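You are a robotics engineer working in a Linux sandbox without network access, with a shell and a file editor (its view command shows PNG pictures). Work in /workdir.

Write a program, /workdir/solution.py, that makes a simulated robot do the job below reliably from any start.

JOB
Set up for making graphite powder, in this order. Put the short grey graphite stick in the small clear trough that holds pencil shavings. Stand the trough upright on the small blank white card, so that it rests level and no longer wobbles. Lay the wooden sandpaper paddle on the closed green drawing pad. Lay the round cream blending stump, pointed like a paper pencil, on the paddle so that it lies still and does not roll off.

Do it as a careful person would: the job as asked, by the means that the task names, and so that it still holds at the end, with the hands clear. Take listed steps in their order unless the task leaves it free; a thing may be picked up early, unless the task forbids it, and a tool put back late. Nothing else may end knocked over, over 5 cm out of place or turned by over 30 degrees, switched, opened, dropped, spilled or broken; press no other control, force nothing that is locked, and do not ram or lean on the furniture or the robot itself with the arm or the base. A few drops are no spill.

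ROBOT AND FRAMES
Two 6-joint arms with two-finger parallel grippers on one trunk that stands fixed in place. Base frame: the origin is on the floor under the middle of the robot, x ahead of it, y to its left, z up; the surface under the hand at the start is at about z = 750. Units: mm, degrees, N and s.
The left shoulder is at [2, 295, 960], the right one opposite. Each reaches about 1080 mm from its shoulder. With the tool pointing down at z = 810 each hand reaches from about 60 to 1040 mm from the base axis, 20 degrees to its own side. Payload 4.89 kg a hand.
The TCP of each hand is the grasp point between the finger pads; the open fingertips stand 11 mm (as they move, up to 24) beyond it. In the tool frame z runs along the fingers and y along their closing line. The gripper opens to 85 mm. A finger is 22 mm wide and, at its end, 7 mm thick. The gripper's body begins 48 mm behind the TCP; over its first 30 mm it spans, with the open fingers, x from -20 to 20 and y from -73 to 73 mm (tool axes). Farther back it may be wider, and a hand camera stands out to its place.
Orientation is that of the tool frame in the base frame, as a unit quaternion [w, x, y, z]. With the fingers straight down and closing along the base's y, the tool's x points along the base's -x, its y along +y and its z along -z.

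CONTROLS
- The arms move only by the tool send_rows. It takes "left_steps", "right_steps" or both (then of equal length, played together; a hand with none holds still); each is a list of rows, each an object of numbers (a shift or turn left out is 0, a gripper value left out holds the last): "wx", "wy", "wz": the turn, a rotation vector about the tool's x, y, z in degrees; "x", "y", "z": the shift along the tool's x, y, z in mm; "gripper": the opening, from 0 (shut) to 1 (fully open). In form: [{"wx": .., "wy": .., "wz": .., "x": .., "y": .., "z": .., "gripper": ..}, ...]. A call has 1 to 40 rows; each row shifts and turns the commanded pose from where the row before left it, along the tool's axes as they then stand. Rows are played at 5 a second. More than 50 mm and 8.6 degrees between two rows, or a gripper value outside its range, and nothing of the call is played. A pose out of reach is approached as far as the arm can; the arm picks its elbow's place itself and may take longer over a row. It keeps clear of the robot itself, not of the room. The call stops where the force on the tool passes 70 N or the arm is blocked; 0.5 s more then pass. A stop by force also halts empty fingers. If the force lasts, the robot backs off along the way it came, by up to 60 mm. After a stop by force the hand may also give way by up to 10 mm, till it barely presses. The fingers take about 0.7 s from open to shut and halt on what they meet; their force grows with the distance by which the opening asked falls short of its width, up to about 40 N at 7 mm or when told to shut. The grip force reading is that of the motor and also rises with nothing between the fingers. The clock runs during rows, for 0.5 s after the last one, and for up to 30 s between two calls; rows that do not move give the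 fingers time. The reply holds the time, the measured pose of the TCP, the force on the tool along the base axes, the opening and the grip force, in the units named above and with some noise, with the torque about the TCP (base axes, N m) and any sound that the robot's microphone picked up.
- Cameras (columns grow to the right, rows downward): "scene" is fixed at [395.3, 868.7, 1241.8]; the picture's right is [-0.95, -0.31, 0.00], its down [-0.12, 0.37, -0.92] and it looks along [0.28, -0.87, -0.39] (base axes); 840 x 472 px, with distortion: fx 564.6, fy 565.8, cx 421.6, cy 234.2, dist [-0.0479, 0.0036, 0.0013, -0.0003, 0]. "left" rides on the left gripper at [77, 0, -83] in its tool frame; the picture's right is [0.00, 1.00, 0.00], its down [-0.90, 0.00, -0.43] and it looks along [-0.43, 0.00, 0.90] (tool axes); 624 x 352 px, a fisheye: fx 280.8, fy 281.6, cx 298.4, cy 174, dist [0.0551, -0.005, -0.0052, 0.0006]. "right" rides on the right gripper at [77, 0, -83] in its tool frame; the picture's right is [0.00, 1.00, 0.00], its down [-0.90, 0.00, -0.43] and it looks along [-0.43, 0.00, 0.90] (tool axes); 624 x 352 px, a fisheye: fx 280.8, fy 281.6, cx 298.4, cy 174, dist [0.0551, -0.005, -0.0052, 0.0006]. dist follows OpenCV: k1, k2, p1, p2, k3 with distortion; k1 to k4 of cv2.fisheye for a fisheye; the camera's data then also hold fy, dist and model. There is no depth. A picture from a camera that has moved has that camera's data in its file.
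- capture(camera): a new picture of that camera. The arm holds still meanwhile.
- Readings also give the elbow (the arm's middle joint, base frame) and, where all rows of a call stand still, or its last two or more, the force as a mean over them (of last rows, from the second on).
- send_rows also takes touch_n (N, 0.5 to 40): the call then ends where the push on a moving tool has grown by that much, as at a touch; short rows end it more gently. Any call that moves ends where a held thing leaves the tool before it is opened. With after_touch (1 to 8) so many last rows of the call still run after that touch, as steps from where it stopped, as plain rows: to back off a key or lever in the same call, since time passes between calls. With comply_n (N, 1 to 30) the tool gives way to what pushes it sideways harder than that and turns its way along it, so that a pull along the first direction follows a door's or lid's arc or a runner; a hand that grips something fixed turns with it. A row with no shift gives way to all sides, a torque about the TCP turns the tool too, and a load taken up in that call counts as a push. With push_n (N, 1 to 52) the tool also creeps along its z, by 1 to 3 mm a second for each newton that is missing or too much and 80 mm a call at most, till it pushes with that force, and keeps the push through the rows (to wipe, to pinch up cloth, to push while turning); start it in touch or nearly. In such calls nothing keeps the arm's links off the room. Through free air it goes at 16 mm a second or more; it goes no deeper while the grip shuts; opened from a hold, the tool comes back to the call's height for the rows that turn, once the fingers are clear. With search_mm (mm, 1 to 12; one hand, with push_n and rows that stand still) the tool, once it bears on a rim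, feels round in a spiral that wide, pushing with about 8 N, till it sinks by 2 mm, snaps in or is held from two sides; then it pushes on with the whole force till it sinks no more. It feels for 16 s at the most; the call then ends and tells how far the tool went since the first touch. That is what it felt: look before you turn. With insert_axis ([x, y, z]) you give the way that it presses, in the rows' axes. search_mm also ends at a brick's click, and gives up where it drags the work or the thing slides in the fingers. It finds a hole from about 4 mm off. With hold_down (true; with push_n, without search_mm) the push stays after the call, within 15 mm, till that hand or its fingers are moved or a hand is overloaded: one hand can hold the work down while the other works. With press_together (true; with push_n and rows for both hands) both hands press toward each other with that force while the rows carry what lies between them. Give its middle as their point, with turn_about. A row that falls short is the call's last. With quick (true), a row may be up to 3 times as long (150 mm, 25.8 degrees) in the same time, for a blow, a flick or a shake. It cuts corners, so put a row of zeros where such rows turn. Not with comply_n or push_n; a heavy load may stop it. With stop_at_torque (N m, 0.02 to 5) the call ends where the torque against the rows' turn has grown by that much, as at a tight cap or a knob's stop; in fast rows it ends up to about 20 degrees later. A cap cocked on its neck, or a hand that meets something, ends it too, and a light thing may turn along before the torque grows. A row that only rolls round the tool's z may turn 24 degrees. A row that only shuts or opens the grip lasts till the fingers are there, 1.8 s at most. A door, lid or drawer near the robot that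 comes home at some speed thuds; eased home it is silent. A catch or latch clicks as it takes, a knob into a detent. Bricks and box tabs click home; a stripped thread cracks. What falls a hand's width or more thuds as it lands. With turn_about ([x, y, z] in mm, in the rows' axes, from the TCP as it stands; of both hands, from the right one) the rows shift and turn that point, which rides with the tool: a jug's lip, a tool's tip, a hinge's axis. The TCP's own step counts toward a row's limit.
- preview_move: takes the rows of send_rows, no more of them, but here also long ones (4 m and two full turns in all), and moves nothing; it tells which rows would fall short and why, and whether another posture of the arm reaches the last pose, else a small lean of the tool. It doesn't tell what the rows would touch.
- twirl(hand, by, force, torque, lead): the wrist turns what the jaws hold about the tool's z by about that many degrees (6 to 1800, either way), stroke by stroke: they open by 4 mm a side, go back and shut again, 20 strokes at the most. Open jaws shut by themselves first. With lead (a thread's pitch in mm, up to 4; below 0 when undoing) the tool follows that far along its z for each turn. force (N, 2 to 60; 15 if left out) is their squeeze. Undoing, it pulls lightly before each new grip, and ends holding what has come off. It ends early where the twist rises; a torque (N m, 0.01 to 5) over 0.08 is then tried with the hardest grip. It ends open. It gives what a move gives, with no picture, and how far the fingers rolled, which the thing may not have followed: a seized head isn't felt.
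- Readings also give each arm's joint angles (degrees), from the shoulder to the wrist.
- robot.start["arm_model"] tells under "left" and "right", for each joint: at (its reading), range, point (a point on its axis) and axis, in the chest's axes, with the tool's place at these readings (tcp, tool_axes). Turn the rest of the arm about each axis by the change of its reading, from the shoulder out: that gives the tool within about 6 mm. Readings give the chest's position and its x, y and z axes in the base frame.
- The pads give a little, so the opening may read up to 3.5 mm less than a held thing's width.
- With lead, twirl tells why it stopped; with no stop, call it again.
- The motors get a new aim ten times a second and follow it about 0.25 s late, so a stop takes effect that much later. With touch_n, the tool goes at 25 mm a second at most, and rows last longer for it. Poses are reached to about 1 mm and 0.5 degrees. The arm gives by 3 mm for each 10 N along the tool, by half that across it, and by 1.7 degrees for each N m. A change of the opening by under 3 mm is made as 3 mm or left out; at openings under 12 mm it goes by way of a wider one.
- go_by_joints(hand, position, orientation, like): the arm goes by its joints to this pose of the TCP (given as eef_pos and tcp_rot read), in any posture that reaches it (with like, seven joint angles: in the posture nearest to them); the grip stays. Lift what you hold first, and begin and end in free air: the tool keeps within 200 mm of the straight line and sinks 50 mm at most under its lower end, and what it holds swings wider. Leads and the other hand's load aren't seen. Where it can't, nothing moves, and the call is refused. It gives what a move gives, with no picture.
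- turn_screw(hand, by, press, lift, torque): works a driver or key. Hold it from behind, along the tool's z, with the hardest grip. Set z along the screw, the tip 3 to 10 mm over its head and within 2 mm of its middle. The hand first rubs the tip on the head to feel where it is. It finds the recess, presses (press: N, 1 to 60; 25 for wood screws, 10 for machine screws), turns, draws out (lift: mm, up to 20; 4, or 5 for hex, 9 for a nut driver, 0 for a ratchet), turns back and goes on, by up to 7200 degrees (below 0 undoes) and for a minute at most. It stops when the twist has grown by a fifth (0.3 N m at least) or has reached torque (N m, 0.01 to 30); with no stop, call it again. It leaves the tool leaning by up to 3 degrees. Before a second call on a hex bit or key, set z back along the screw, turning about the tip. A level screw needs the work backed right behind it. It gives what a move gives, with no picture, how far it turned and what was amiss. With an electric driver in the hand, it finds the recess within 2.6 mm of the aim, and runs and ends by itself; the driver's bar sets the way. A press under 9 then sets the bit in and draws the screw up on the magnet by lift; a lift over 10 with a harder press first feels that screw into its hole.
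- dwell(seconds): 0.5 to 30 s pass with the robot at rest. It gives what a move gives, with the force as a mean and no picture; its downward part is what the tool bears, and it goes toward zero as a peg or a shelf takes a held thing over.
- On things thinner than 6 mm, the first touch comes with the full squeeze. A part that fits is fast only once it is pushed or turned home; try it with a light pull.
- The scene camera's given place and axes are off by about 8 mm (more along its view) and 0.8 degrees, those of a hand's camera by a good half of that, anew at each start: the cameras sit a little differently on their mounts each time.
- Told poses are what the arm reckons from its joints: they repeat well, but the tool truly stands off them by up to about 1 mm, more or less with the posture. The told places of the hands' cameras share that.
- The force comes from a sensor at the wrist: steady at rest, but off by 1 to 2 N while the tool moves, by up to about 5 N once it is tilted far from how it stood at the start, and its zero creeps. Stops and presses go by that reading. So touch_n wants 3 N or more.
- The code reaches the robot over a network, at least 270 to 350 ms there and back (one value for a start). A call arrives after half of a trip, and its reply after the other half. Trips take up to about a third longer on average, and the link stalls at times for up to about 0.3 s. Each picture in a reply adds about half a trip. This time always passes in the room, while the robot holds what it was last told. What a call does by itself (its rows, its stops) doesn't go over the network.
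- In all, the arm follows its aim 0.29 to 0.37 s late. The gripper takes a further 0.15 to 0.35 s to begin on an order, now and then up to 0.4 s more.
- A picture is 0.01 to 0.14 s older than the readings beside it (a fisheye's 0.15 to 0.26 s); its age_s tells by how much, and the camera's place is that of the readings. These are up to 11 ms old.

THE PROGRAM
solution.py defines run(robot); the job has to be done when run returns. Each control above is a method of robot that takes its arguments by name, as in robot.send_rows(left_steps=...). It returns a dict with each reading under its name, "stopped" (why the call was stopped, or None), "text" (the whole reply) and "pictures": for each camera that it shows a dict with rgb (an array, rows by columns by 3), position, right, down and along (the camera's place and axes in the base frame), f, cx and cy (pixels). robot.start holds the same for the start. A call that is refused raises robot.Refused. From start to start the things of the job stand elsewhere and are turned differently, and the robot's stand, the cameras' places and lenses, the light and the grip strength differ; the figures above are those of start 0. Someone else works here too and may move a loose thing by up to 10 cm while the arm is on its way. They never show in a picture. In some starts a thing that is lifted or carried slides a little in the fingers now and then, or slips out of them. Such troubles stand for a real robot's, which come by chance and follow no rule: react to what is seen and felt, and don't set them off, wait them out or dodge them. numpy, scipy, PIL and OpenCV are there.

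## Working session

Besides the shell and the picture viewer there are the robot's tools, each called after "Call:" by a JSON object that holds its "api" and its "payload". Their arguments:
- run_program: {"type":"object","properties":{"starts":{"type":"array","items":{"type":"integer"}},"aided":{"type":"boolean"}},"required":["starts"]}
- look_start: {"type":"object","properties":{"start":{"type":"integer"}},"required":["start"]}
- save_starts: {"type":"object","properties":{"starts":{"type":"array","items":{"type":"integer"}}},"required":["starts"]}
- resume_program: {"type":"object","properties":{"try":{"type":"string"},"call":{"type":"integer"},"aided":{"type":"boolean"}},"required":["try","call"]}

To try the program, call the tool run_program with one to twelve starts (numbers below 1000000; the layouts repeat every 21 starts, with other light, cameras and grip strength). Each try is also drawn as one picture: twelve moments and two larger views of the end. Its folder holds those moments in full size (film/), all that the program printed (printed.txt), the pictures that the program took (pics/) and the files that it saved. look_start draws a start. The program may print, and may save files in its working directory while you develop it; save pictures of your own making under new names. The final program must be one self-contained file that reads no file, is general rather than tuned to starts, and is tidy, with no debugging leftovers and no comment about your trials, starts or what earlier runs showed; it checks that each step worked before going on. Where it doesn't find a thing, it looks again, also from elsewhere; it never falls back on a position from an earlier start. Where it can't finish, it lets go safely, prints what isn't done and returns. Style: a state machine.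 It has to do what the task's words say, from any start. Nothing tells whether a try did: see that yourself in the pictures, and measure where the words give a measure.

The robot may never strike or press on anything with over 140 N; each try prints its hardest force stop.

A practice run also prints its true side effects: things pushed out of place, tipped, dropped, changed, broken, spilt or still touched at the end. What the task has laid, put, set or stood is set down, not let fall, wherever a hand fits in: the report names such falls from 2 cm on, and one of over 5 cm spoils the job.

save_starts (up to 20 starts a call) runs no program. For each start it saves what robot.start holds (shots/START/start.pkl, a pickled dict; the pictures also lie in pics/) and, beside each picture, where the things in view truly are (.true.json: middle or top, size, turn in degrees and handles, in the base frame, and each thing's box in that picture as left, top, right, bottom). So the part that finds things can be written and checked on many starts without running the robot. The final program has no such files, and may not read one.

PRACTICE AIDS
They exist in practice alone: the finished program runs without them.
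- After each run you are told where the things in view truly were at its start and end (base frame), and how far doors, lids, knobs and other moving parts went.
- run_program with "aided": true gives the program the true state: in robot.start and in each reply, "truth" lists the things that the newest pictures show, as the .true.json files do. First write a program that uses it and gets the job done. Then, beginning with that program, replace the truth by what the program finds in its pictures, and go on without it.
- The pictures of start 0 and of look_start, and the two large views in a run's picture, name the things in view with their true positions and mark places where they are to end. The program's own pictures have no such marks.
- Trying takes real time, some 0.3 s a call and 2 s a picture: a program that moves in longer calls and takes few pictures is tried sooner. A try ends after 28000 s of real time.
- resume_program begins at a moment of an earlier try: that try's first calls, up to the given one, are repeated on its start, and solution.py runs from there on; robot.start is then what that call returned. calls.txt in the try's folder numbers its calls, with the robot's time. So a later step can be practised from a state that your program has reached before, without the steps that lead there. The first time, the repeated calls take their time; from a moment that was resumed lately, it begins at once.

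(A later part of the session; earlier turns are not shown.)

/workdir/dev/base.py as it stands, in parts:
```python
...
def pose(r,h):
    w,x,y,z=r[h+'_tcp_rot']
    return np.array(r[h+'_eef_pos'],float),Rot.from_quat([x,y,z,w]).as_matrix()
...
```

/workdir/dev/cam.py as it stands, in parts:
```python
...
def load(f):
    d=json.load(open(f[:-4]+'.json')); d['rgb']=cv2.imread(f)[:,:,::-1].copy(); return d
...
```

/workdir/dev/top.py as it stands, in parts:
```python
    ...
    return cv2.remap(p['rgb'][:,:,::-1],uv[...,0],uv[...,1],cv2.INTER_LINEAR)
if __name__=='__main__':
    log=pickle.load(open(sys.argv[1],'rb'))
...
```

View /workdir/view/a.png

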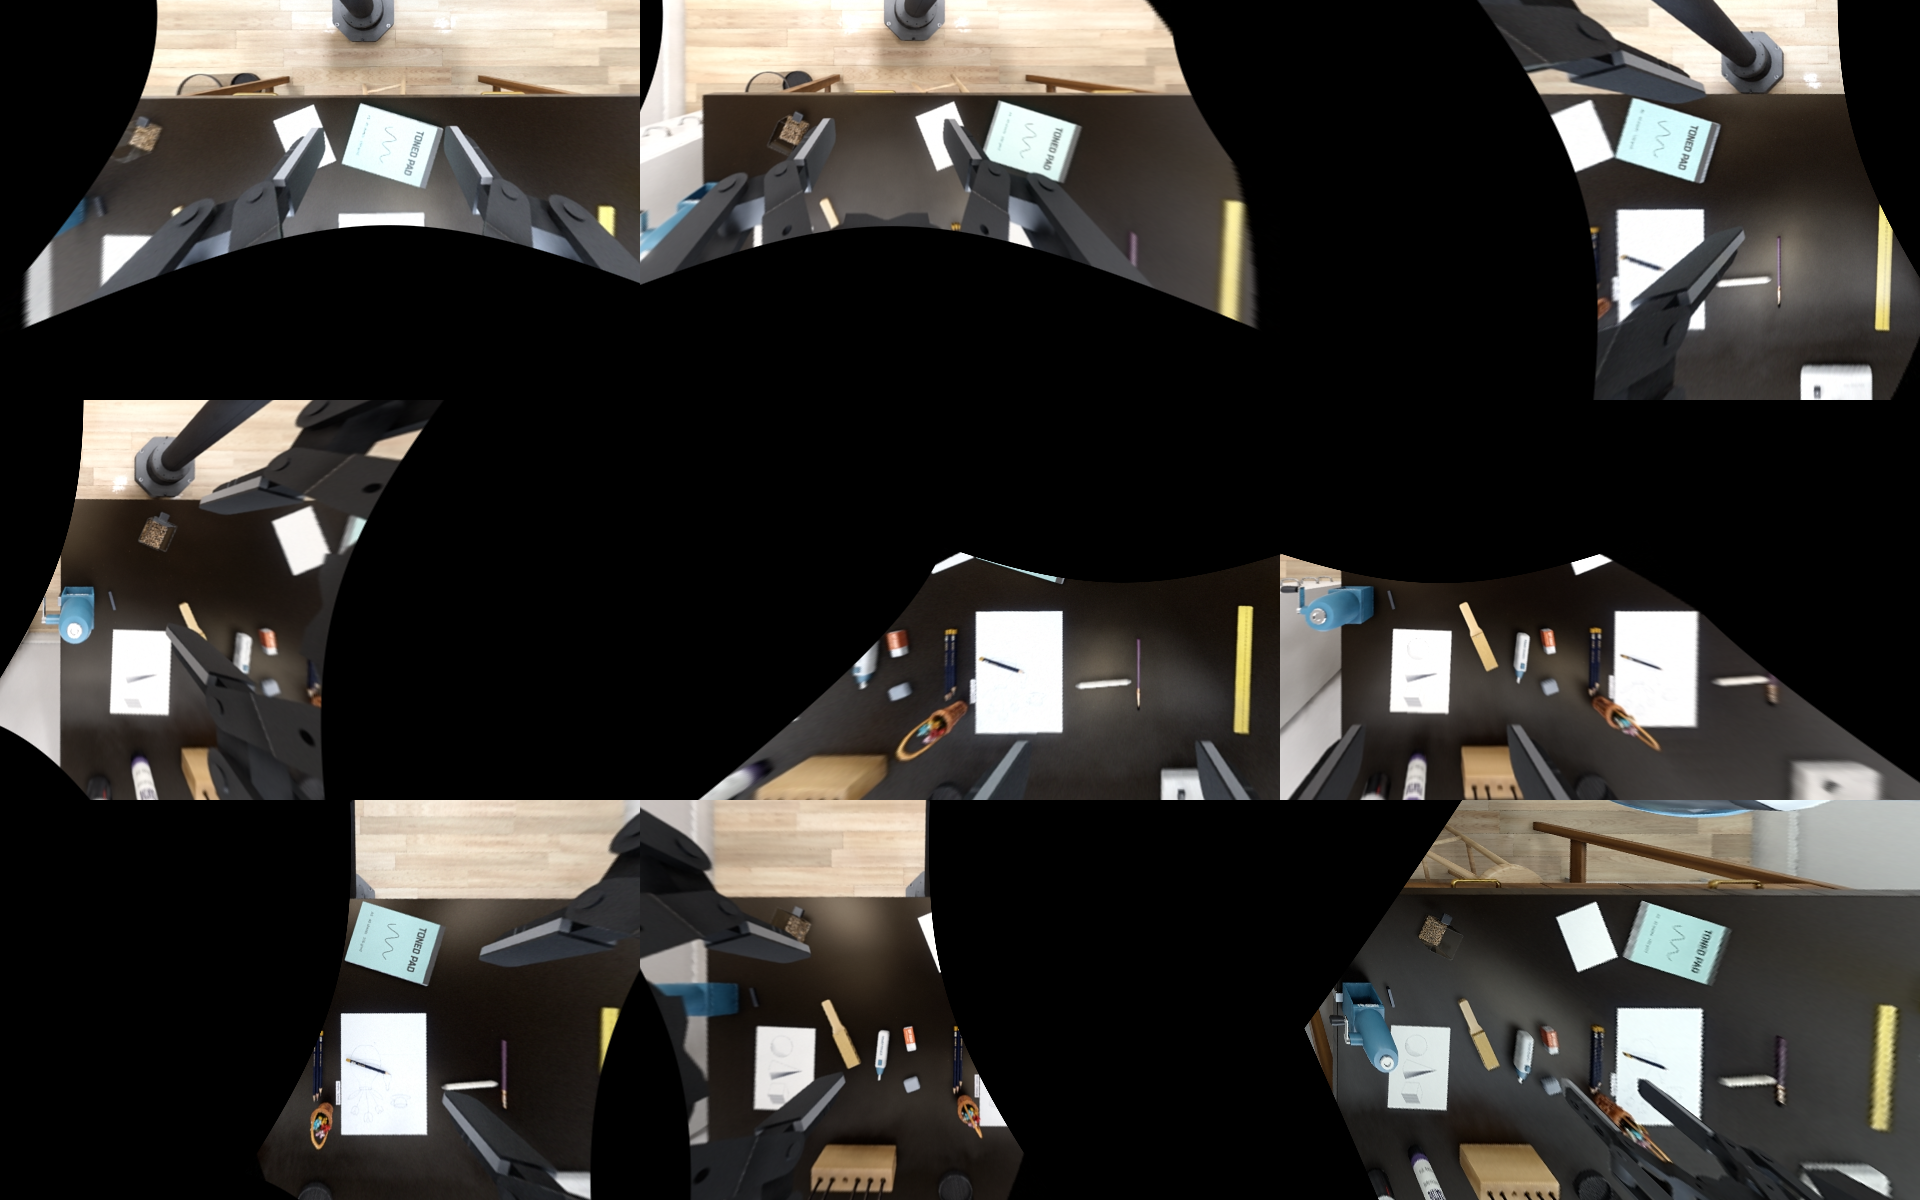

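```bash
cd /workdir; mkdir -p src; cat > src/10_head.py <<'E'
"""Sets up the desk for making graphite powder.

Stick into the trough, trough onto the card, paddle onto the pad, stump onto the paddle.
Everything is found in the pictures of the hand cameras. Units: mm, degrees, N.
"""
import itertools
from dataclasses import dataclass, field, replace

import cv2
import numpy as np
from scipy import ndimage
from scipy.optimize import least_squares
from scipy.spatial.transform import Rotation

DESK = 750.0
FULL_OPENING = 85.0
HANDS = ("left", "right")
SIDE = {"left": 1.0, "right": -1.0}
UP = np.array([0.0, 0.0, 1.0])


# ---------------------------------------------------------------- geometry
# A pose is (x, y, z, yaw, pitch, roll). With all angles 0 the fingers point down and close along
# the base's y; pitch swings them forward about their closing line, roll swings them sideways.

TOOL_DOWN = np.diag([-1.0, 1.0, -1.0])


def tool_axes(pose):
    """The tool's axes, as columns, for one pose or an array of poses."""
    angles = np.asarray(pose, float)[..., 3:] * (1, -1, 1)
    return Rotation.from_euler("ZYX", angles, degrees=True).as_matrix() @ TOOL_DOWN


def heading(yaw):
    """The level unit vector at this yaw."""
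    a = np.radians(yaw)
    return np.stack([np.cos(a), np.sin(a)], -1)


def wrap(angle, period=360.0):
    return (angle + period / 2) % period - period / 2


def at_height(xy, z):
    xy = np.asarray(xy, float)
    return np.concatenate([xy, np.broadcast_to(z, xy.shape[:-1])[..., None]], -1)


def fingertip_reach(opening):
    """How far the fingertips stand beyond the TCP; they swing forward as they close."""
    swing = 37.0 - (FULL_OPENING - opening) / 2
    return np.sqrt(57.5 ** 2 - swing ** 2) - 33.0


def gripper_boxes(opening):
    """The hand as boxes (x0, x1, y0, y1, z0, z1) in the tool frame, from the fingertips back."""
    y, tip = opening / 2, fingertip_reach(opening)
    knuckle = 64 + 0.14 * opening
    finger = [(-11, 11, y, y + 7.5, tip - 38, tip),
              (-9, 9, y, y + 14, tip - 42, tip - 6),
              (-14, 14, y, y + 32, tip - 58, tip - 42),
              (-20, 20, min(y, 7), y + 16, -85, tip - 58),
              (-7, 7, y + 16, (y + 32 + knuckle) / 2, tip - 76, tip - 58),
              (-7, 7, y + 16, knuckle, -100, tip - 76)]
    mirrored = [(x0, x1, -y1, -y0, z0, z1) for x0, x1, y0, y1, z0, z1 in finger]
    body = [(-20, 20, -40, 40, -100, -48),
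            (-56, 38, -38, 38, -200, -83),
            (38, 101, -16, 16, -128, -82)]
    return finger + mirrored + body
E
cat > src/20_camera.py <<'E'


# ---------------------------------------------------------------- cameras

class View:
    """One picture of a hand camera. `mount` is that camera's correction, shared by its pictures."""

    def __init__(self, hand, picture, pose, opening, mount):
        self.hand, self.mount = hand, mount
        self.rgb = np.asarray(picture["rgb"], np.float32)
        self.told_place = np.asarray(picture["position"], float)
        self.told_axes = np.array([picture["right"], picture["down"], picture["along"]], float).T
        self.focal = np.array([picture["f"], picture["fy"]])
        self.centre = np.array([picture["cx"], picture["cy"]])
        self.dist = np.asarray(picture["dist"], float)[:4]
        self.tcp, self.tool = np.asarray(pose[:3], float), tool_axes(pose)
        self.opening = opening
        self.usable = None
        self.mask_hand(6.0 if not mount.any() else 1.0)

    def frame(self, mount=None):
        """The camera's place and axes, corrected by a shift and a turn in its own frame."""
        mount = self.mount if mount is None else mount
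        turn = Rotation.from_rotvec(mount[3:], degrees=True).as_matrix()
        return self.told_place + self.told_axes @ mount[:3], self.told_axes @ turn

    def project(self, points):
        place, axes = self.frame()
        local = ((points - place) @ axes).astype(np.float32)
        radius = np.hypot(local[..., 0], local[..., 1]) + 1e-6
        theta = np.minimum(np.arctan2(radius, local[..., 2]), 1.6)
        scale = theta * np.polyval([*self.dist[::-1], 1.0], theta * theta) / radius
        return (local[..., :2] * scale[..., None] * self.focal + self.centre).astype(np.float32)

    def mask_hand(self, margin):
        """Marks the pixels that show neither the hand itself nor the dark rim of the lens."""
        rows, cols = self.rgb.shape[:2]
        v, u = np.mgrid[:rows, :cols]
        inside = np.hypot(u - self.centre[0], v - self.centre[1]) < 1.12 * self.focal[0]
        usable = inside.astype(np.uint8)
        for x0, x1, y0, y1, z0, z1 in gripper_boxes(self.opening)[:-2]:
            spans = [np.linspace(a - margin, b + margin, 3) for a, b in ((x0, x1), (y0, y1), (z0, z1))]
            corners = np.array(list(itertools.product(*spans)))
            pixels = self.project(self.tcp + corners @ self.tool.T)
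            cv2.fillConvexPoly(usable, cv2.convexHull(np.round(pixels).astype(np.int32)), 0)
        usable[[0, -1], :] = usable[:, [0, -1]] = 0
        self.usable = usable

    def sample(self, points, image=None):
        """The picture's values at a 2-D array of points, and where they can be trusted."""
        pixels = self.project(points)
        image = self.rgb if image is None else image
        return (cv2.remap(image, pixels, None, cv2.INTER_LINEAR),
                cv2.remap(self.usable, pixels, None, cv2.INTER_NEAREST) > 0)

    def pixel_size(self, points):
        """About how many mm of a level surface one pixel covers at these points."""
        offset = points - self.frame()[0]
        distance = np.linalg.norm(offset, axis=-1)
        return distance / self.focal[0] * np.sqrt(distance / np.maximum(-offset[..., 2], 1.0))


class Grid:
    """A level raster over the desk: rows run along x, columns along y."""

    def __init__(self, x0, x1, y0, y1, step):
        self.origin, self.step = np.array([x0, y0], float), step
        self.xy = np.stack(np.meshgrid(np.arange(x0, x1, step), np.arange(y0, y1, step), indexing="ij"), -1)
        self.shape = self.xy.shape[:2]

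    def place(self, cell):
        return self.origin + np.asarray(cell) * self.step

    def cell(self, xy):
        return (np.asarray(xy) - self.origin) / self.step


WORK_AREA = (180, 1200, -780, 780)


def match_corners(views, search):
    """Pairs of sightings of the same corner on the desk: (view, point, other view, point)."""
    grid, half, level = Grid(*WORK_AREA, 1.25), 10, DESK + 4
    points = at_height(grid.xy, level)
    flats = []
    for view in views:
        grey, seen = view.sample(points, view.rgb.mean(-1))
        seen &= view.pixel_size(points) < 2.6
        seen = cv2.erode(seen.astype(np.uint8), np.ones((2 * half + 3,) * 2), borderValue=0)
        flats.append((cv2.GaussianBlur(grey, (0, 0), 1.0), seen))
    reach = half + int(search / grid.step)
    border = np.zeros(grid.shape, np.uint8)
    border[reach:-reach, reach:-reach] = 1
    pairs = []
    for i, j in itertools.combinations(range(len(views)), 2):
        (first, seen_first), (second, seen_second) = flats[i], flats[j]
        both = seen_first & seen_second & border
        corners = cv2.goodFeaturesToTrack(first, 60, 0.01, 10, mask=both, blockSize=7)
        for c, r in [] if corners is None else corners.reshape(-1, 2).astype(int):
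            patch = first[r - half:r + half + 1, c - half:c + half + 1]
            window = second[r - reach:r + reach + 1, c - reach:c + reach + 1]
            score = cv2.matchTemplate(window, patch, cv2.TM_CCOEFF_NORMED)
            a, b = np.unravel_index(score.argmax(), score.shape)
            if patch.std() < 8 or score[a, b] < 0.9 or min(a, b) == 0 or max(a, b) == len(score) - 1:
                continue
            near = score[a - 1:a + 2, b - 1:b + 2].astype(float)
            slope = np.array([near[2, 1] - near[0, 1], near[1, 2] - near[1, 0]]) / 2
            mixed = (near[2, 2] + near[0, 0] - near[0, 2] - near[2, 0]) / 4
            curve = -np.array([[near[2, 1] + near[0, 1] - 2 * near[1, 1], mixed],
                               [mixed, near[1, 2] + near[1, 0] - 2 * near[1, 1]]])
            if np.linalg.eigvalsh(curve)[0] < 0.006:
                continue
            shift = np.array([a, b]) + half - reach + np.linalg.solve(curve, slope)
            pairs.append((i, at_height(grid.place((r, c)), level), j, at_height(grid.place((r, c) + shift), level)))
    return pairs


def calibrate(views, mounts):
    """Corrects both cameras' mounts so that rays to the same corner meet, just above the desk."""
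    for search in (24.0, 8.0):
        pairs = match_corners(views, search)
        if len(pairs) < 30:
            return False
        owner = np.array([(i, j) for i, _, j, _ in pairs])
        frames = [view.frame() for view in views]
        sight = np.array([[(p - frames[i][0]) @ frames[i][1], (q - frames[j][0]) @ frames[j][1]]
                          for i, p, j, q in pairs])

        def misfit(x):
            trial = dict(zip(HANDS, x.reshape(2, 6)))
            place, axes = map(np.array, zip(*(view.frame(trial[view.hand]) for view in views)))
            ray = np.einsum("nkij,nkj->nki", axes[owner], sight)
            slant = ray[..., :2] / ray[..., 2:]
            hit = place[owner][..., :2] + slant * (DESK + 2 - place[owner][..., 2:])
            gap, rate = hit[:, 0] - hit[:, 1], slant[:, 0] - slant[:, 1]
            parallax = np.linalg.norm(rate, axis=1) + 1e-6
            across = (gap[:, 0] * rate[:, 1] - gap[:, 1] * rate[:, 0]) / parallax
            along = (gap * rate).sum(1) / parallax
            prior = x / np.tile([6, 6, 6, 0.6, 0.6, 0.6], 2)
            return np.concatenate([across / 0.8, along / np.hypot(0.8, 2.0 * parallax), prior])

        fit = least_squares(misfit, np.concatenate([mounts[hand] for hand in HANDS]), loss="soft_l1")
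        fit = least_squares(misfit, fit.x, loss="cauchy", f_scale=1.5)
        for hand, mount in zip(HANDS, fit.x.reshape(2, 6)):
            mounts[hand][:] = mount
        for view in views:
            view.mask_hand(2.0)
        calibrate.debug = (pairs, fit)
    return True
E
cat > dev/lib.py <<'E'
import glob,pickle,time,sys,json
src=''.join(open(f).read() for f in sorted(glob.glob('/workdir/src/*.py')))
exec(compile(src,'all','exec'))
NAMES=dict(stick='graphite stick',trough='shavings tray',card='small mount board',paddle='sandpaper lead pointer',pad='drawing pad',stump='blending stump')
def load_log(f):
    log=pickle.load(open(f,'rb'))
    mounts={h:np.zeros(6) for h in HANDS}; views=[]
    for l in log:
        if l['hand']=='scene': continue
        if len(l['pose'])==2:
            p,R=l['pose']; y,pi,r=Rotation.from_matrix(R@TOOL_DOWN).as_euler('ZYX',degrees=True); pose=np.r_[p,y,-pi,r]
        else: pose=l['pose']
        v=View(l['hand'],l['pic'],pose,l['opening'],mounts[l['hand']]); v.tag=l['tag']; v.pose=pose; v.truth=l.get('truth'); views.append(v)
    T={}
    for l in log:
        for t in l.get('truth') or []: T.setdefault(t['name'],t)
    return views,mounts,T
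E
cat > dev/cal.py <<'E'
import sys; sys.path.insert(0,'dev')
from lib import *
np.set_printoptions(suppress=True,linewidth=150)
out={}
for s in range(11):
    views,mounts,T=load_log(f'runs/005_start{s}/log.pkl')
    t=time.time(); sv=[v for v in views if v.tag in('survey','start')]
    ok=calibrate(sv,mounts); pairs,fit=calibrate.debug
    n=len(pairs)
    sd=np.sqrt(np.diag(np.linalg.inv(fit.jac.T@fit.jac)))
    print(s,ok,n,'%.1fs'%(time.time()-t),mounts['left'].round(2),mounts['right'].round(2),'med',np.median(abs(fit.fun[:n])).round(2),np.median(abs(fit.fun[n:2*n])).round(2), sd[6:].round(2) if s<2 else '')
    out[s]=mounts
pickle.dump(out,open('dev/mounts.pkl','wb'))
ims=[]
for s in (0,3,7,9):
    views,mounts,T=load_log(f'runs/005_start{s}/log.pkl')
    for h in HANDS: mounts[h][:]=out[s][h]
    for v in [views[1],views[-4],views[-1]]:
        v.mask_hand(1.0); im=(255*(v.rgb[:,:,::-1]/255)**.6).astype(np.uint8).copy()
        cs,_=cv2.findContours(v.usable,cv2.RETR_LIST,cv2.CHAIN_APPROX_NONE); cv2.drawContours(im,cs,-1,(0,0,255),1); ims.append(im)
cv2.imwrite('view/a.png',np.vstack([np.hstack(ims[i:i+3]) for i in range(0,12,3)]))
E
python3 dev/cal.py
```

```text
0 True 265 2.5s [ 3.79 -3.99  7.81 -0.14 -0.51 -0.46] [ 1.54 -3.28  9.2   0.15 -0.18 -0.34] med 0.65 0.74 [0.72 0.8  0.4  0.1  0.09 0.04]
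1 True 206 2.3s [ 4.75 -1.82 11.56 -0.22  0.14  0.37] [-2.06 -3.79 -2.25 -0.53  0.04 -0.  ] med 0.55 0.72 [0.53 0.48 0.27 0.06 0.06 0.04]
2 True 221 2.4s [ 0.81 -0.44 -1.49 -0.25  0.29 -0.05] [ 3.2  -3.04 -0.1  -0.63 -0.27 -0.18] med 0.45 0.5 
3 True 234 2.4s [ 5.17 -1.79  8.02  0.53  0.06  0.24] [ 6.63  0.09 -4.64 -0.25 -0.27 -0.27] med 0.48 0.62 
4 True 328 2.4s [ 3.01 -4.85  8.8   0.07 -0.27  0.09] [ 3.22 -6.94  0.18 -0.65 -0.51  0.25] med 0.62 1.01 
5 True 271 2.5s [ 1.17  1.14  6.19  0.23 -0.11 -0.13] [ 4.25 -1.75  5.18 -0.17 -0.25  0.17] med 0.6 0.8 
6 True 256 2.5s [ 1.5  -2.25  9.55 -0.04 -0.65  0.37] [ 3.18 -3.31  5.91 -0.29 -0.1   0.03] med 0.67 1.05 
7 True 294 2.5s [ 1.84 -7.49  5.3  -0.89  0.01  0.23] [ 2.49 -8.7  12.58 -0.25  0.03 -0.33] med 0.69 0.79 
8 True 253 2.5s [ 0.71 -5.43 -1.03 -0.55 -0.41  0.09] [10.64 -3.12  4.46  0.06 -0.45 -0.18] med 0.71 0.77 
9 True 238 2.4s [ 2.72 -3.62  4.03  0.35 -0.   -0.14] [ 4.83  1.66 14.95  0.21 -0.95 -0.37] med 0.51 0.71 
10 True 366 2.5s [ 1.3   1.54 15.2  -0.6   0.09  0.34] [ 9.67 -4.43 -6.21  0.34 -0.05  0.2 ] med 0.74 1.12 
```

View /workdir/view/a.png

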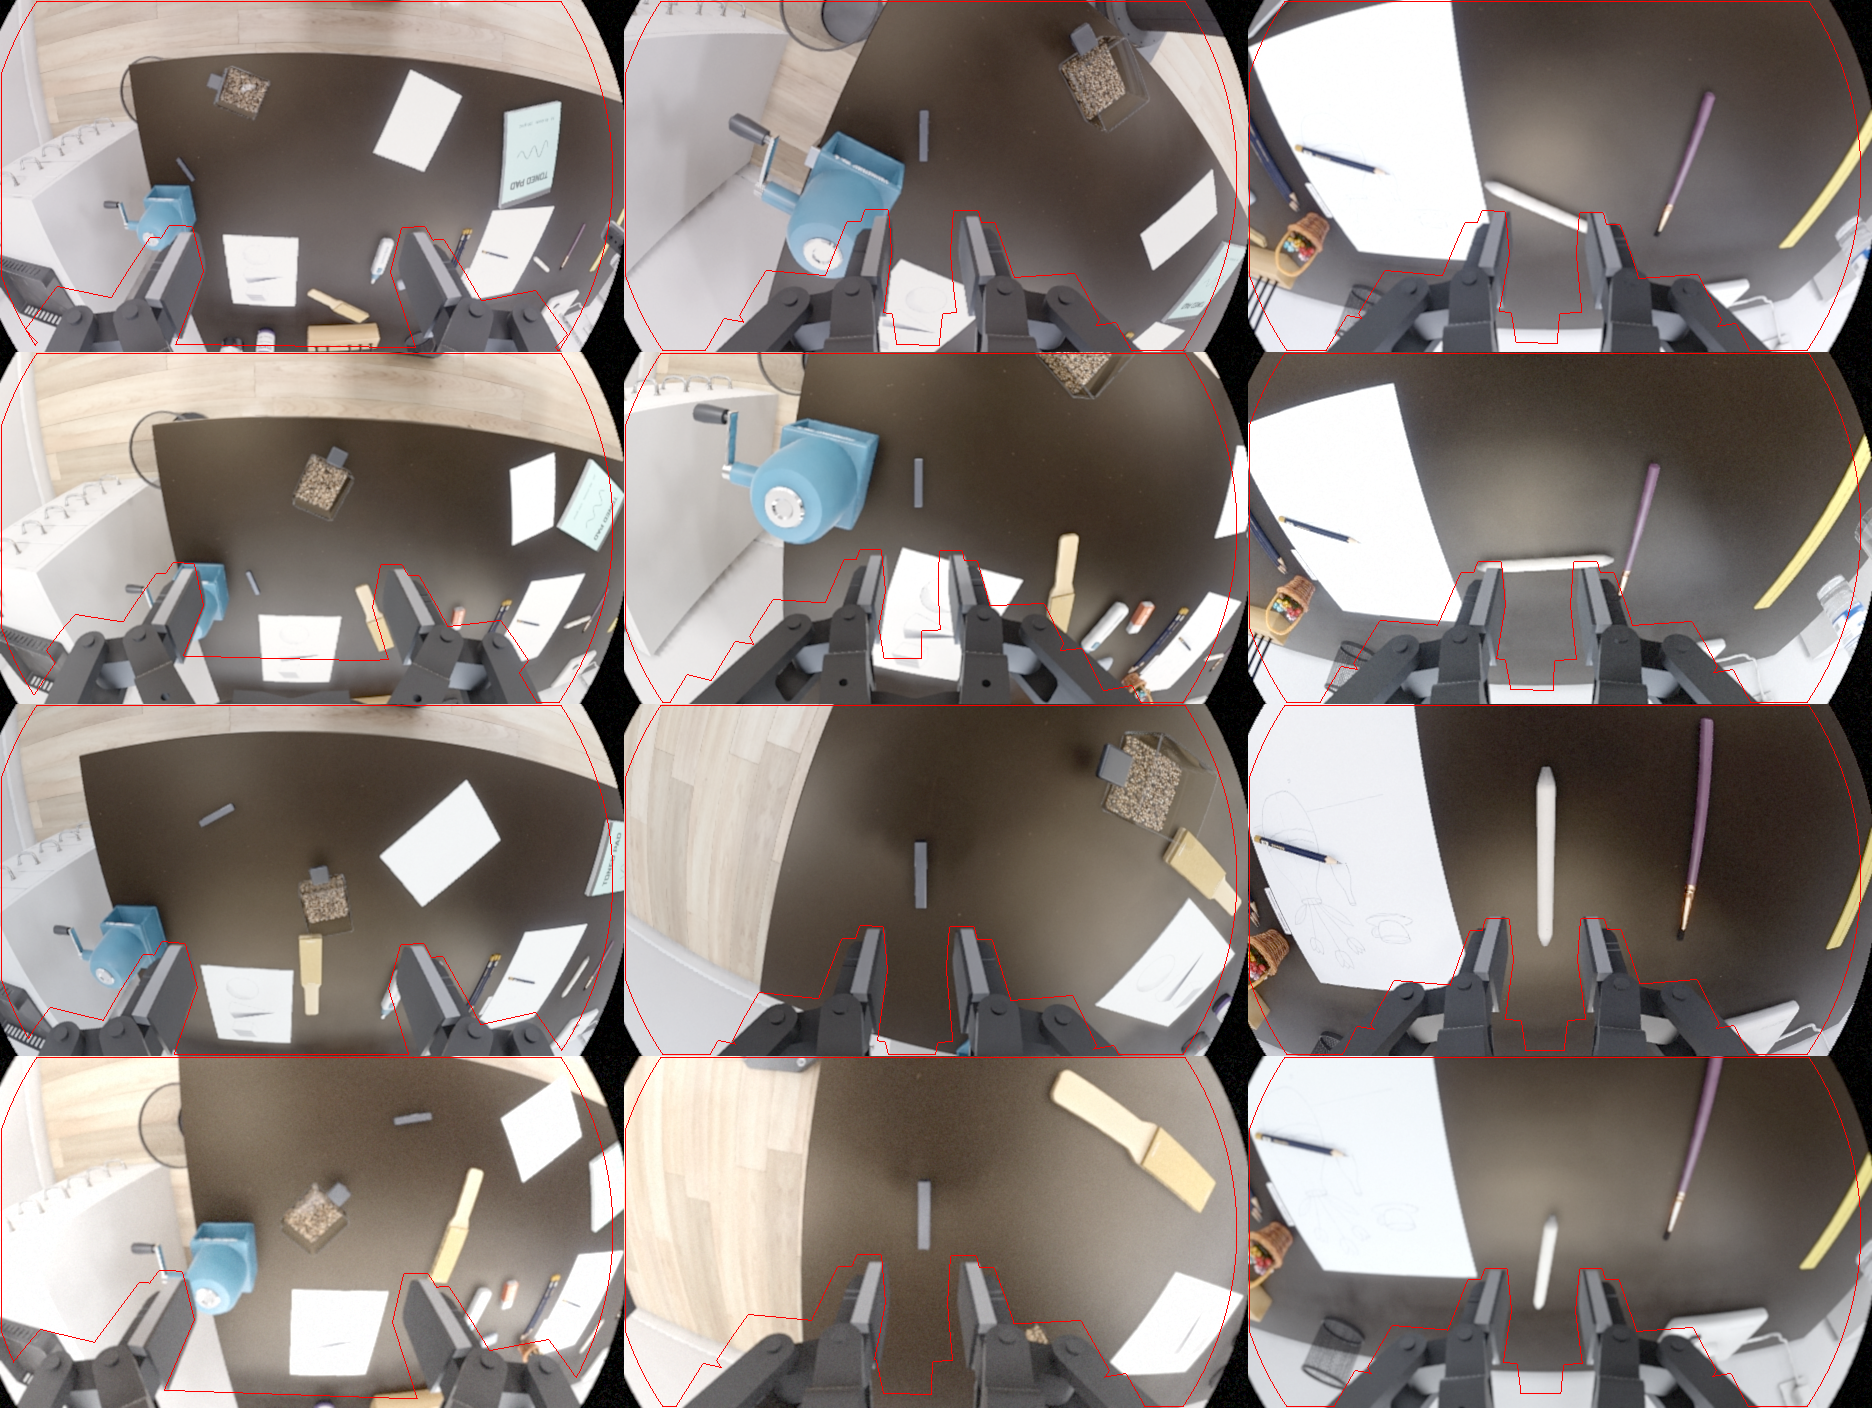

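```bash
cd /workdir; cat > dev/gt.py <<'E'
import sys; sys.path.insert(0,'dev')
from lib import *
np.set_printoptions(suppress=True,linewidth=170)
def rect_edges(c,yaw,L,W,n=12):
    u=heading(yaw); v=heading(yaw+90); P=[];N=[]
    for a,b,la,lb in((u,v,L,W),(v,u,W,L)):
        for s in(1,-1):
            for t in np.linspace(-.42,.42,n): P.append(c+s*a*la/2+b*t*lb); N.append(s*a)
    return np.array(P),np.array(N)
def gt(f,m0,intr):
    views,mounts,T=load_log(f)
    for h in HANDS: mounts[h][:]=m0[h]
    R=[(np.array(T[n]['centre'][:2]),T[n]['yaw'],*T[n]['size'][:2],751.5) for n in('small mount board','shading study')]
    cs=np.array(T['sketch sheet']['corners']) if 'corners' in T['sketch sheet'] else None
    R.append((np.array(T['sketch sheet']['centre'][:2]),0,297,210,750.2))
    obs=[]
    for vi,v in enumerate(views):
        v.mask_hand(5.0)
        lin=((v.rgb/255)**2.2).mean(-1)
        for ri,(c,yaw,L,W,z) in enumerate(R):
            P,N=rect_edges(c,yaw,L,W); t=np.arange(-9,9.01,.25)
            pts=at_height(P[:,None]+N[:,None]*t[None,:,None],z)
            val,ok=v.sample(pts,v.rgb.mean(-1)); 
            for k in range(len(P)):
                p=val[k]
                if not ok[k].all() or v.pixel_size(pts[k,0])>2.3: continue
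                hi,lo=p[:8].mean(),p[-8:].mean()
                if hi-lo<90 or p[:12].std()>6 or p[-12:].std()>6: continue
                e=t[0]+((p-lo)/(hi-lo)).sum()*.25-.125
                obs.append((vi,ri,k,*v.project(at_height(P[k]+N[k]*e,z)),v.pixel_size(pts[k,0])))
    obs=np.array(obs)
    def fun(x):
        res=[]
        for vi,v in enumerate(views):
            o=obs[obs[:,0]==vi]
            if not len(o): continue
            hi=HANDS.index(v.hand); m=x[hi*6:hi*6+6]; k=x[21+4*hi:25+4*hi]*intr
            xy=(o[:,3:5]-v.centre-k[1:3])/(v.focal*(1+k[0]/100)); td=np.linalg.norm(xy,axis=1); th=td.copy()
            for _ in range(8): th=td/np.polyval([*(v.dist+[k[3]/100,0,0,0])[::-1],1],th*th)
            d=np.c_[xy/td[:,None]*np.sin(th)[:,None],np.cos(th)]; pl,ax=v.frame(m); d=d@ax.T
            for ri,(c,yaw,L,W,z) in enumerate(R):
                s=o[:,1]==ri; dx=x[12+3*ri:15+3*ri]
                P,N=rect_edges(c+dx[:2],yaw+dx[2],L,W); kk=o[s,2].astype(int)
                hit=pl[:2]+d[s,:2]*((z-pl[2])/d[s,2:])
                res.append(((hit-P[kk])*N[kk]).sum(1)/o[s,5]-x[29+vi])
        return np.concatenate(res+[x[12:21]/.3*.5,x[21:29]*.02,x[29:]*.1])
    x0=np.r_[m0['left'],m0['right'],np.zeros(17+len(views))]
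    fit=least_squares(fun,x0,loss='soft_l1',f_scale=.3)
    x=fit.x
    print(len(obs),'L',x[:6].round(2),'R',x[6:12].round(2),'intr',x[21:29].round(2) if intr else '','rms %.3f'%np.sqrt(np.mean(np.minimum(fit.fun**2,1))),'bloom',x[29:].mean().round(2))
    return dict(left=x[:6],right=x[6:12])
if __name__=='__main__':
    M=pickle.load(open('dev/mounts.pkl','rb')); G={}
    for s in range(11):
        print(s,'BA  L',M[s]['left'].round(2),'R',M[s]['right'].round(2))
        G[s]=gt(f'runs/005_start{s}/log.pkl',M[s],0)
        if s<6: gt(f'runs/005_start{s}/log.pkl',M[s],1)
    pickle.dump(G,open('dev/gt.pkl','wb'))
E
time python3 dev/gt.py
```

```text
0 BA  L [ 3.79 -3.99  7.81 -0.14 -0.51 -0.46] R [ 1.54 -3.28  9.2   0.15 -0.18 -0.34]
383 L [-1.67 -0.88  3.66 -0.13  0.22 -0.45] R [-0.64 -2.55  5.04 -0.04  0.14 -0.12] intr  rms 0.170 bloom 0.33
383 L [ 0.52  0.98 -0.01 -0.94 -0.31 -0.63] R [-0.74 -3.12  5.32  0.26  0.07 -0.13] intr [ 0.91 -1.31  5.36  0.08 -0.07 -0.4  -1.79  0.05] rms 0.163 bloom 0.36
1 BA  L [ 4.75 -1.82 11.56 -0.22  0.14  0.37] R [-2.06 -3.79 -2.25 -0.53  0.04 -0.  ]
506 L [2.6  4.47 6.86 0.18 0.54 0.57] R [-2.22 -2.79 -2.94 -0.51  0.09  0.14] intr  rms 0.218 bloom 0.51
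506 L [ 0.69  4.25 11.56  0.51 -0.97  0.62] R [-2.5  -2.52 -2.24 -0.6  -0.27  0.12] intr [-0.93 -8.67 -1.85  0.1  -0.33 -1.99  0.63  0.15] rms 0.196 bloom 0.49
2 BA  L [ 0.81 -0.44 -1.49 -0.25  0.29 -0.05] R [ 3.2  -3.04 -0.1  -0.63 -0.27 -0.18]
321 L [ 2.56  4.96 -6.93  0.13  0.12 -0.02] R [ 2.37  0.02 -1.65 -0.37 -0.22 -0.04] intr  rms 0.216 bloom 0.43
321 L [ 2.86  6.5  -9.44 -0.69  0.02 -0.04] R [ 2.66  1.29  1.    0.46 -0.45 -0.1 ] intr [ 0.48 -0.37  5.    0.26 -1.18 -1.02 -3.16  1.24] rms 0.188 bloom 0.34
3 BA  L [ 5.17 -1.79  8.02  0.53  0.06  0.24] R [ 6.63  0.09 -4.64 -0.25 -0.27 -0.27]
297 L [ 1.58 -1.08  3.65  0.17  0.55  0.28] R [ 2.09  0.53 -7.34 -0.43  0.36  0.03] intr  rms 0.150 bloom 0.34
297 L [ 0.39 -2.37  6.05  0.14  0.21  0.25] R [ 2.68  0.98 -8.82 -0.56  0.61  0.03] intr [-0.37 -2.36 -0.59 -0.29  0.19  1.53  0.9   0.27] rms 0.144 bloom 0.34
4 BA  L [ 3.01 -4.85  8.8   0.07 -0.27  0.09] R [ 3.22 -6.94  0.18 -0.65 -0.51  0.25]
493 L [-1.05 -0.91  4.5   0.38  0.21  0.18] R [-0.98 -2.36 -2.98 -0.21  0.05  0.35] intr  rms 0.212 bloom 0.45
493 L [-1.3  -0.45  3.62  0.37 -0.16  0.18] R [-0.57 -1.77 -0.25 -0.55  0.21  0.34] intr [ 0.22 -2.05  0.36 -0.02 -0.73  0.99  2.1  -0.13] rms 0.197 bloom 0.41
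5 BA  L [ 1.17  1.14  6.19  0.23 -0.11 -0.13] R [ 4.25 -1.75  5.18 -0.17 -0.25  0.17]
407 L [-0.65  2.87  3.59  0.16  0.13 -0.24] R [ 2.62 -0.58  3.19 -0.21 -0.06  0.27] intr  rms 0.196 bloom 0.45
407 L [ 1.08  4.53  2.62 -0.81  0.71 -0.37] R [ 2.32 -0.32  2.08 -0.38 -0.39  0.28] intr [-0.03  3.78  5.84  0.3   0.32 -1.87  1.01  0.01] rms 0.173 bloom 0.41
6 BA  L [ 1.5  -2.25  9.55 -0.04 -0.65  0.37] R [ 3.18 -3.31  5.91 -0.29 -0.1   0.03]
427 L [-1.3   0.16  5.84  0.01 -0.26  0.36] R [1.44 0.59 3.19 0.04 0.09 0.18] intr  rms 0.152 bloom 0.44
7 BA  L [ 1.84 -7.49  5.3  -0.89  0.01  0.23] R [ 2.49 -8.7  12.58 -0.25  0.03 -0.33]
515 L [ 0.13 -2.02  1.47 -0.58  0.28  0.25] R [ 1.29 -5.95  9.74 -0.09  0.23 -0.14] intr  rms 0.189 bloom 0.24
8 BA  L [ 0.71 -5.43 -1.03 -0.55 -0.41  0.09] R [10.64 -3.12  4.46  0.06 -0.45 -0.18]
473 L [-1.45 -1.74 -4.73 -0.34 -0.04  0.17] R [ 4.34 -2.39  2.05 -0.01  0.34  0.01] intr  rms 0.207 bloom 0.54
9 BA  L [ 2.72 -3.62  4.03  0.35 -0.   -0.14] R [ 4.83  1.66 14.95  0.21 -0.95 -0.37]
351 L [ 2.16 -1.2  -0.42  0.35  0.17  0.04] R [ 0.6   3.15 12.39  0.23 -0.35 -0.27] intr  rms 0.209 bloom 0.63
10 BA  L [ 1.3   1.54 15.2  -0.6   0.09  0.34] R [ 9.67 -4.43 -6.21  0.34 -0.05  0.2 ]
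489 L [-0.28  2.86 11.94 -0.73  0.3   0.3 ] R [  8.05  -3.26 -10.54   0.27   0.22   0.38] intr  rms 0.201 bloom 0.39
real	2m25.547s
user	2m49.702s
sys	0m0.345s
```

```bash
cd /workdir; python3 - <<'E'
s=open('src/20_camera.py').read()
s=s[:s.index('def match_corners')]
s=s.replace('''        self.usable = None
''','''        self.usable = self.edges = None
''')
s+='''def paper_edges(view):
    """Where white paper ends against the dark desk: rays in the camera's frame, normals, mm a pixel."""
    grid = Grid(*WORK_AREA, 2.0)
    grey = view.rgb.mean(-1)
    rgb, seen = view.sample(at_height(grid.xy, PAPER_TOP))
    white = seen & (rgb.min(-1) > 150) & (np.ptp(rgb, axis=-1) < 0.13 * rgb.max(-1))
    white = ndimage.binary_opening(ndimage.binary_closing(white, iterations=3), iterations=9)
    white = ndimage.binary_propagation(white, mask=seen & (rgb.min(-1) > 150))
    smooth = ndimage.gaussian_filter(rgb.mean(-1), 1.5)
    rim = np.argwhere(white & ~ndimage.binary_erosion(white))[::2]
    if len(rim) == 0:
        return np.zeros((0, 3)), np.zeros((0, 2)), np.zeros(0)
    normal = -np.stack([g[tuple(rim.T)] for g in np.gradient(smooth)], -1)
    normal /= np.linalg.norm(normal, axis=1, keepdims=True) + 1e-9
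    xy = grid.place(rim)
    steps = np.linspace(-10, 10, 41)
    profile, seen = view.sample(at_height(xy[:, None] + normal[:, None] * steps[:, None], PAPER_TOP), grey)
    paper, desk = profile[:, :8], profile[:, -8:]
    contrast = paper.mean(1) - desk.mean(1)
    share = (profile - desk.mean(1, keepdims=True)) / np.maximum(contrast, 1)[:, None]
    points = at_height(xy + normal * (steps[0] + 0.5 * (share.sum(1) - 0.5))[:, None], PAPER_TOP)
    size = 1 / np.linalg.norm(view.project(points + at_height(normal, 0)) - view.project(points), axis=1).clip(0.01)
    inner, _ = view.sample(at_height(xy[:, None] - normal[:, None] * np.arange(8, 40, 4)[:, None], PAPER_TOP), grey)
    good = (seen.all(1) & (contrast > 90) & (paper.std(1) < 5) & (desk.std(1) < 5) & (size < 2.5)
            & (inner.min(1) > 0.85 * paper.mean(1)))
    place, axes = view.frame()
    return ((points - place) @ axes)[good], normal[good], size[good]


def calibrate(views, mounts):
    """Corrects the cameras' mounts so that all pictures agree on where the papers' edges lie."""
    for view in views:
        view.edges = view.edges or paper_edges(view)
    owner = np.concatenate([np.full(len(view.edges[0]), i) for i, view in enumerate(views)])
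    sight, normal, size = (np.concatenate(part) for part in zip(*(view.edges for view in views)))

    def on_desk(x):
        """The edge points for given mounts and for a given glow of white into dark in each picture."""
        trial = dict(zip(HANDS, x[:12].reshape(2, 6)))
        place, axes = map(np.array, zip(*(view.frame(trial[view.hand]) for view in views)))
        ray = np.einsum("nij,nj->ni", axes[owner], sight)
        hit = place[owner, :2] + ray[:, :2] / ray[:, 2:] * (PAPER_TOP - place[owner, 2:])
        return hit - normal * ((0.4 + x[12:][owner]) * size)[:, None]

    x = np.concatenate([mounts[hand] for hand in HANDS] + [np.zeros(len(views))])
    spread = np.concatenate([np.tile([4, 4, 7, 0.4, 0.4, 0.4], 2), np.full(len(views), 0.15)])
    for gate in (25.0, 10.0, 4.0):
        keys = np.c_[on_desk(x), normal * gate * 4]
        first, second = [], []
        for i in np.unique(owner):
            own, later = np.flatnonzero(owner == i), np.flatnonzero(owner > i)
            distance, nearest = cKDTree(keys[own]).query(keys[later])
            first.append(own[nearest[distance < gate]])
            second.append(later[distance < gate])
        if sum(map(len, first)) < 100:
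            return False
        first, second = np.concatenate(first), np.concatenate(second)
        weight = 1 / (0.1 * gate * np.hypot(size[first], size[second]))

        def misfit(x):
            hit = on_desk(x)
            error = ((hit[first] - hit[second]) * normal[first]).sum(1) * weight
            return np.concatenate([np.sign(error) * np.sqrt(np.log1p(error ** 2)) * 0.25, x / spread])

        fit = least_squares(misfit, x, x_scale=spread, max_nfev=20)
        x = fit.x
    calibrate.debug = (first, fit, on_desk(x), owner)
    for hand, mount in zip(HANDS, x[:12].reshape(2, 6)):
        mounts[hand][:] = mount
    for view in views:
        view.mask_hand(2.0)
    return True
'''
s=s.replace("WORK_AREA = (180, 1200, -780, 780)\n","WORK_AREA = (180, 1200, -780, 780)\nPAPER_TOP = DESK + 1.0\n")
open('src/20_camera.py','w').write(s)
s=open('src/10_head.py').read()
s=s.replace("from scipy.spatial.transform","from scipy.spatial import cKDTree\nfrom scipy.spatial.transform")
open('src/10_head.py','w').write(s)
E
cat > dev/cal.py <<'E'
import sys; sys.path.insert(0,'dev')
from lib import *
np.set_printoptions(suppress=True,linewidth=170)
out={}; G=pickle.load(open('dev/gt.pkl','rb')); ims=[]
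def err(v,m,g):
    # error of a point 100 mm under the TCP, seen on a known plane
    X=v.tcp+v.tool[:,2]*100; pl,ax=v.frame(g); d=ax.T@(X-pl); pl,ax=v.frame(m); d=ax@d
    return v.tool.T@(pl+d*(X[2]-pl[2])/d[2]-X)
for s in range(11):
    views,mounts,T=load_log(f'runs/005_start{s}/log.pkl')
    t=time.time(); sv=[v for v in views if v.tag in('survey','start')]
    ok=calibrate(sv,mounts); first,fit,hit,owner=calibrate.debug
    print(s,ok,len(first),'%.1fs'%(time.time()-t),(mounts['left']-G[s]['left']).round(2),(mounts['right']-G[s]['right']).round(2),err(views[0],mounts['left'],G[s]['left'])[:2].round(1),err(views[1],mounts['right'],G[s]['right'])[:2].round(1),np.bincount(owner))
    out[s]=mounts
    if s<6:
        im=np.zeros((510,780,3),np.uint8)
        for p,o in zip(hit,owner): cv2.circle(im,(int((p[1]+780)/2),int((p[0]-180)/2)),0,[(o*67)%200+55,(o*131)%200+55,(o*29)%200+55] if 0 else tuple(int(c) for c in np.random.RandomState(o).randint(60,255,3)),-1)
        ims.append(im)
pickle.dump(out,open('dev/mounts.pkl','wb'))
cv2.imwrite('view/a.png',np.vstack([np.hstack(ims[i:i+2]) for i in range(0,4,2)]))
E
python3 dev/cal.py
```

```text
0 True 1488 1.4s [ 1.74  1.7  -0.83  0.15 -0.14  0.06] [-0.09 -0.28  0.02 -0.03  0.02  0.02] [-1.3  1.3] [0.2 0. ] [332 304 176 162 205 238 208 189 252 149]
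1 True 2005 1.6s [-0.23 -1.6   0.07 -0.25 -0.02 -0.08] [ 2.45  1.36  0.23  0.18 -0.32  0.  ] [ 0.8 -0.3] [-0.8  1.3] [518 268 281 273 289 335 224 258 355 283]
2 True 1688 1.5s [ 1.24 -2.06  0.35 -0.27 -0.18 -0.1 ] [ 0.18  0.7  -0.38  0.04  0.06  0.08] [1.1 0.6] [-0.6  0.4] [465 248 161 142 226 306 206 200 395 137]
3 True 1217 1.4s [ 2.61 -1.63 -0.19 -0.2  -0.31 -0.09] [ 1.03  0.04  0.45  0.04 -0.14 -0.07] [1.  1.5] [0.1 0.5] [310 304 189 182 138 316 199 222 308 133]
4 True 1497 1.4s [ 1.17  0.54 -0.17  0.04 -0.13  0.01] [-0.02 -0.21  0.29 -0.03 -0.03  0.01] [-0.4  0.7] [ 0.1 -0.1] [306 252 275 346  79 265 135 151 247  96]
5 True 1555 1.5s [ 0.8  -1.26 -2.09 -0.32  0.01  0.08] [ 0.78  0.44 -0.07  0.01 -0.05  0.03] [0.3 0.9] [-0.4  0.6] [409 242 163 190 244 325 212 224 339 150]
6 True 1694 1.5s [ 1.18 -1.06  0.79 -0.15 -0.18 -0.03] [ 0.99 -0.5   0.43 -0.07 -0.08  0.04] [0.5 0.6] [0.2 0.7] [349 284 133  93 182 161 255 229 369 206]
7 True 1885 1.5s [ 1.05  0.67 -0.23  0.07 -0.09 -0.07] [-0.66  0.59  0.4   0.07  0.06  0.07] [-0.5  0.7] [-0.4 -0.4] [403 259 190 210 285 287 281 203 327 184]
8 True 1646 1.5s [ 1.1   0.81 -0.71  0.14 -0.06  0.02] [ 0.59  0.35 -0.14  0.09 -0.05 -0.05] [-0.3  0.9] [-0.   0.4] [397 372  85 215  89 291 195 222 289 235]
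9 True 1542 1.6s [-0.29 -1.19  0.04 -0.23  0.   -0.06] [ 0.13 -1.83 -0.06 -0.34 -0.02  0.08] [ 0.4 -0.3] [0.8 0.1] [457 244 130 185 191 301 189 232 316 252]
10 True 2221 1.6s [ 0.75 -2.1   0.34 -0.28 -0.13 -0.05] [ 1.51 -0.54  0.4  -0.07 -0.19 -0.04] [1.3 0.3] [0.3 0.9] [373 384 141 299  84 188 212 229 254 216]
```

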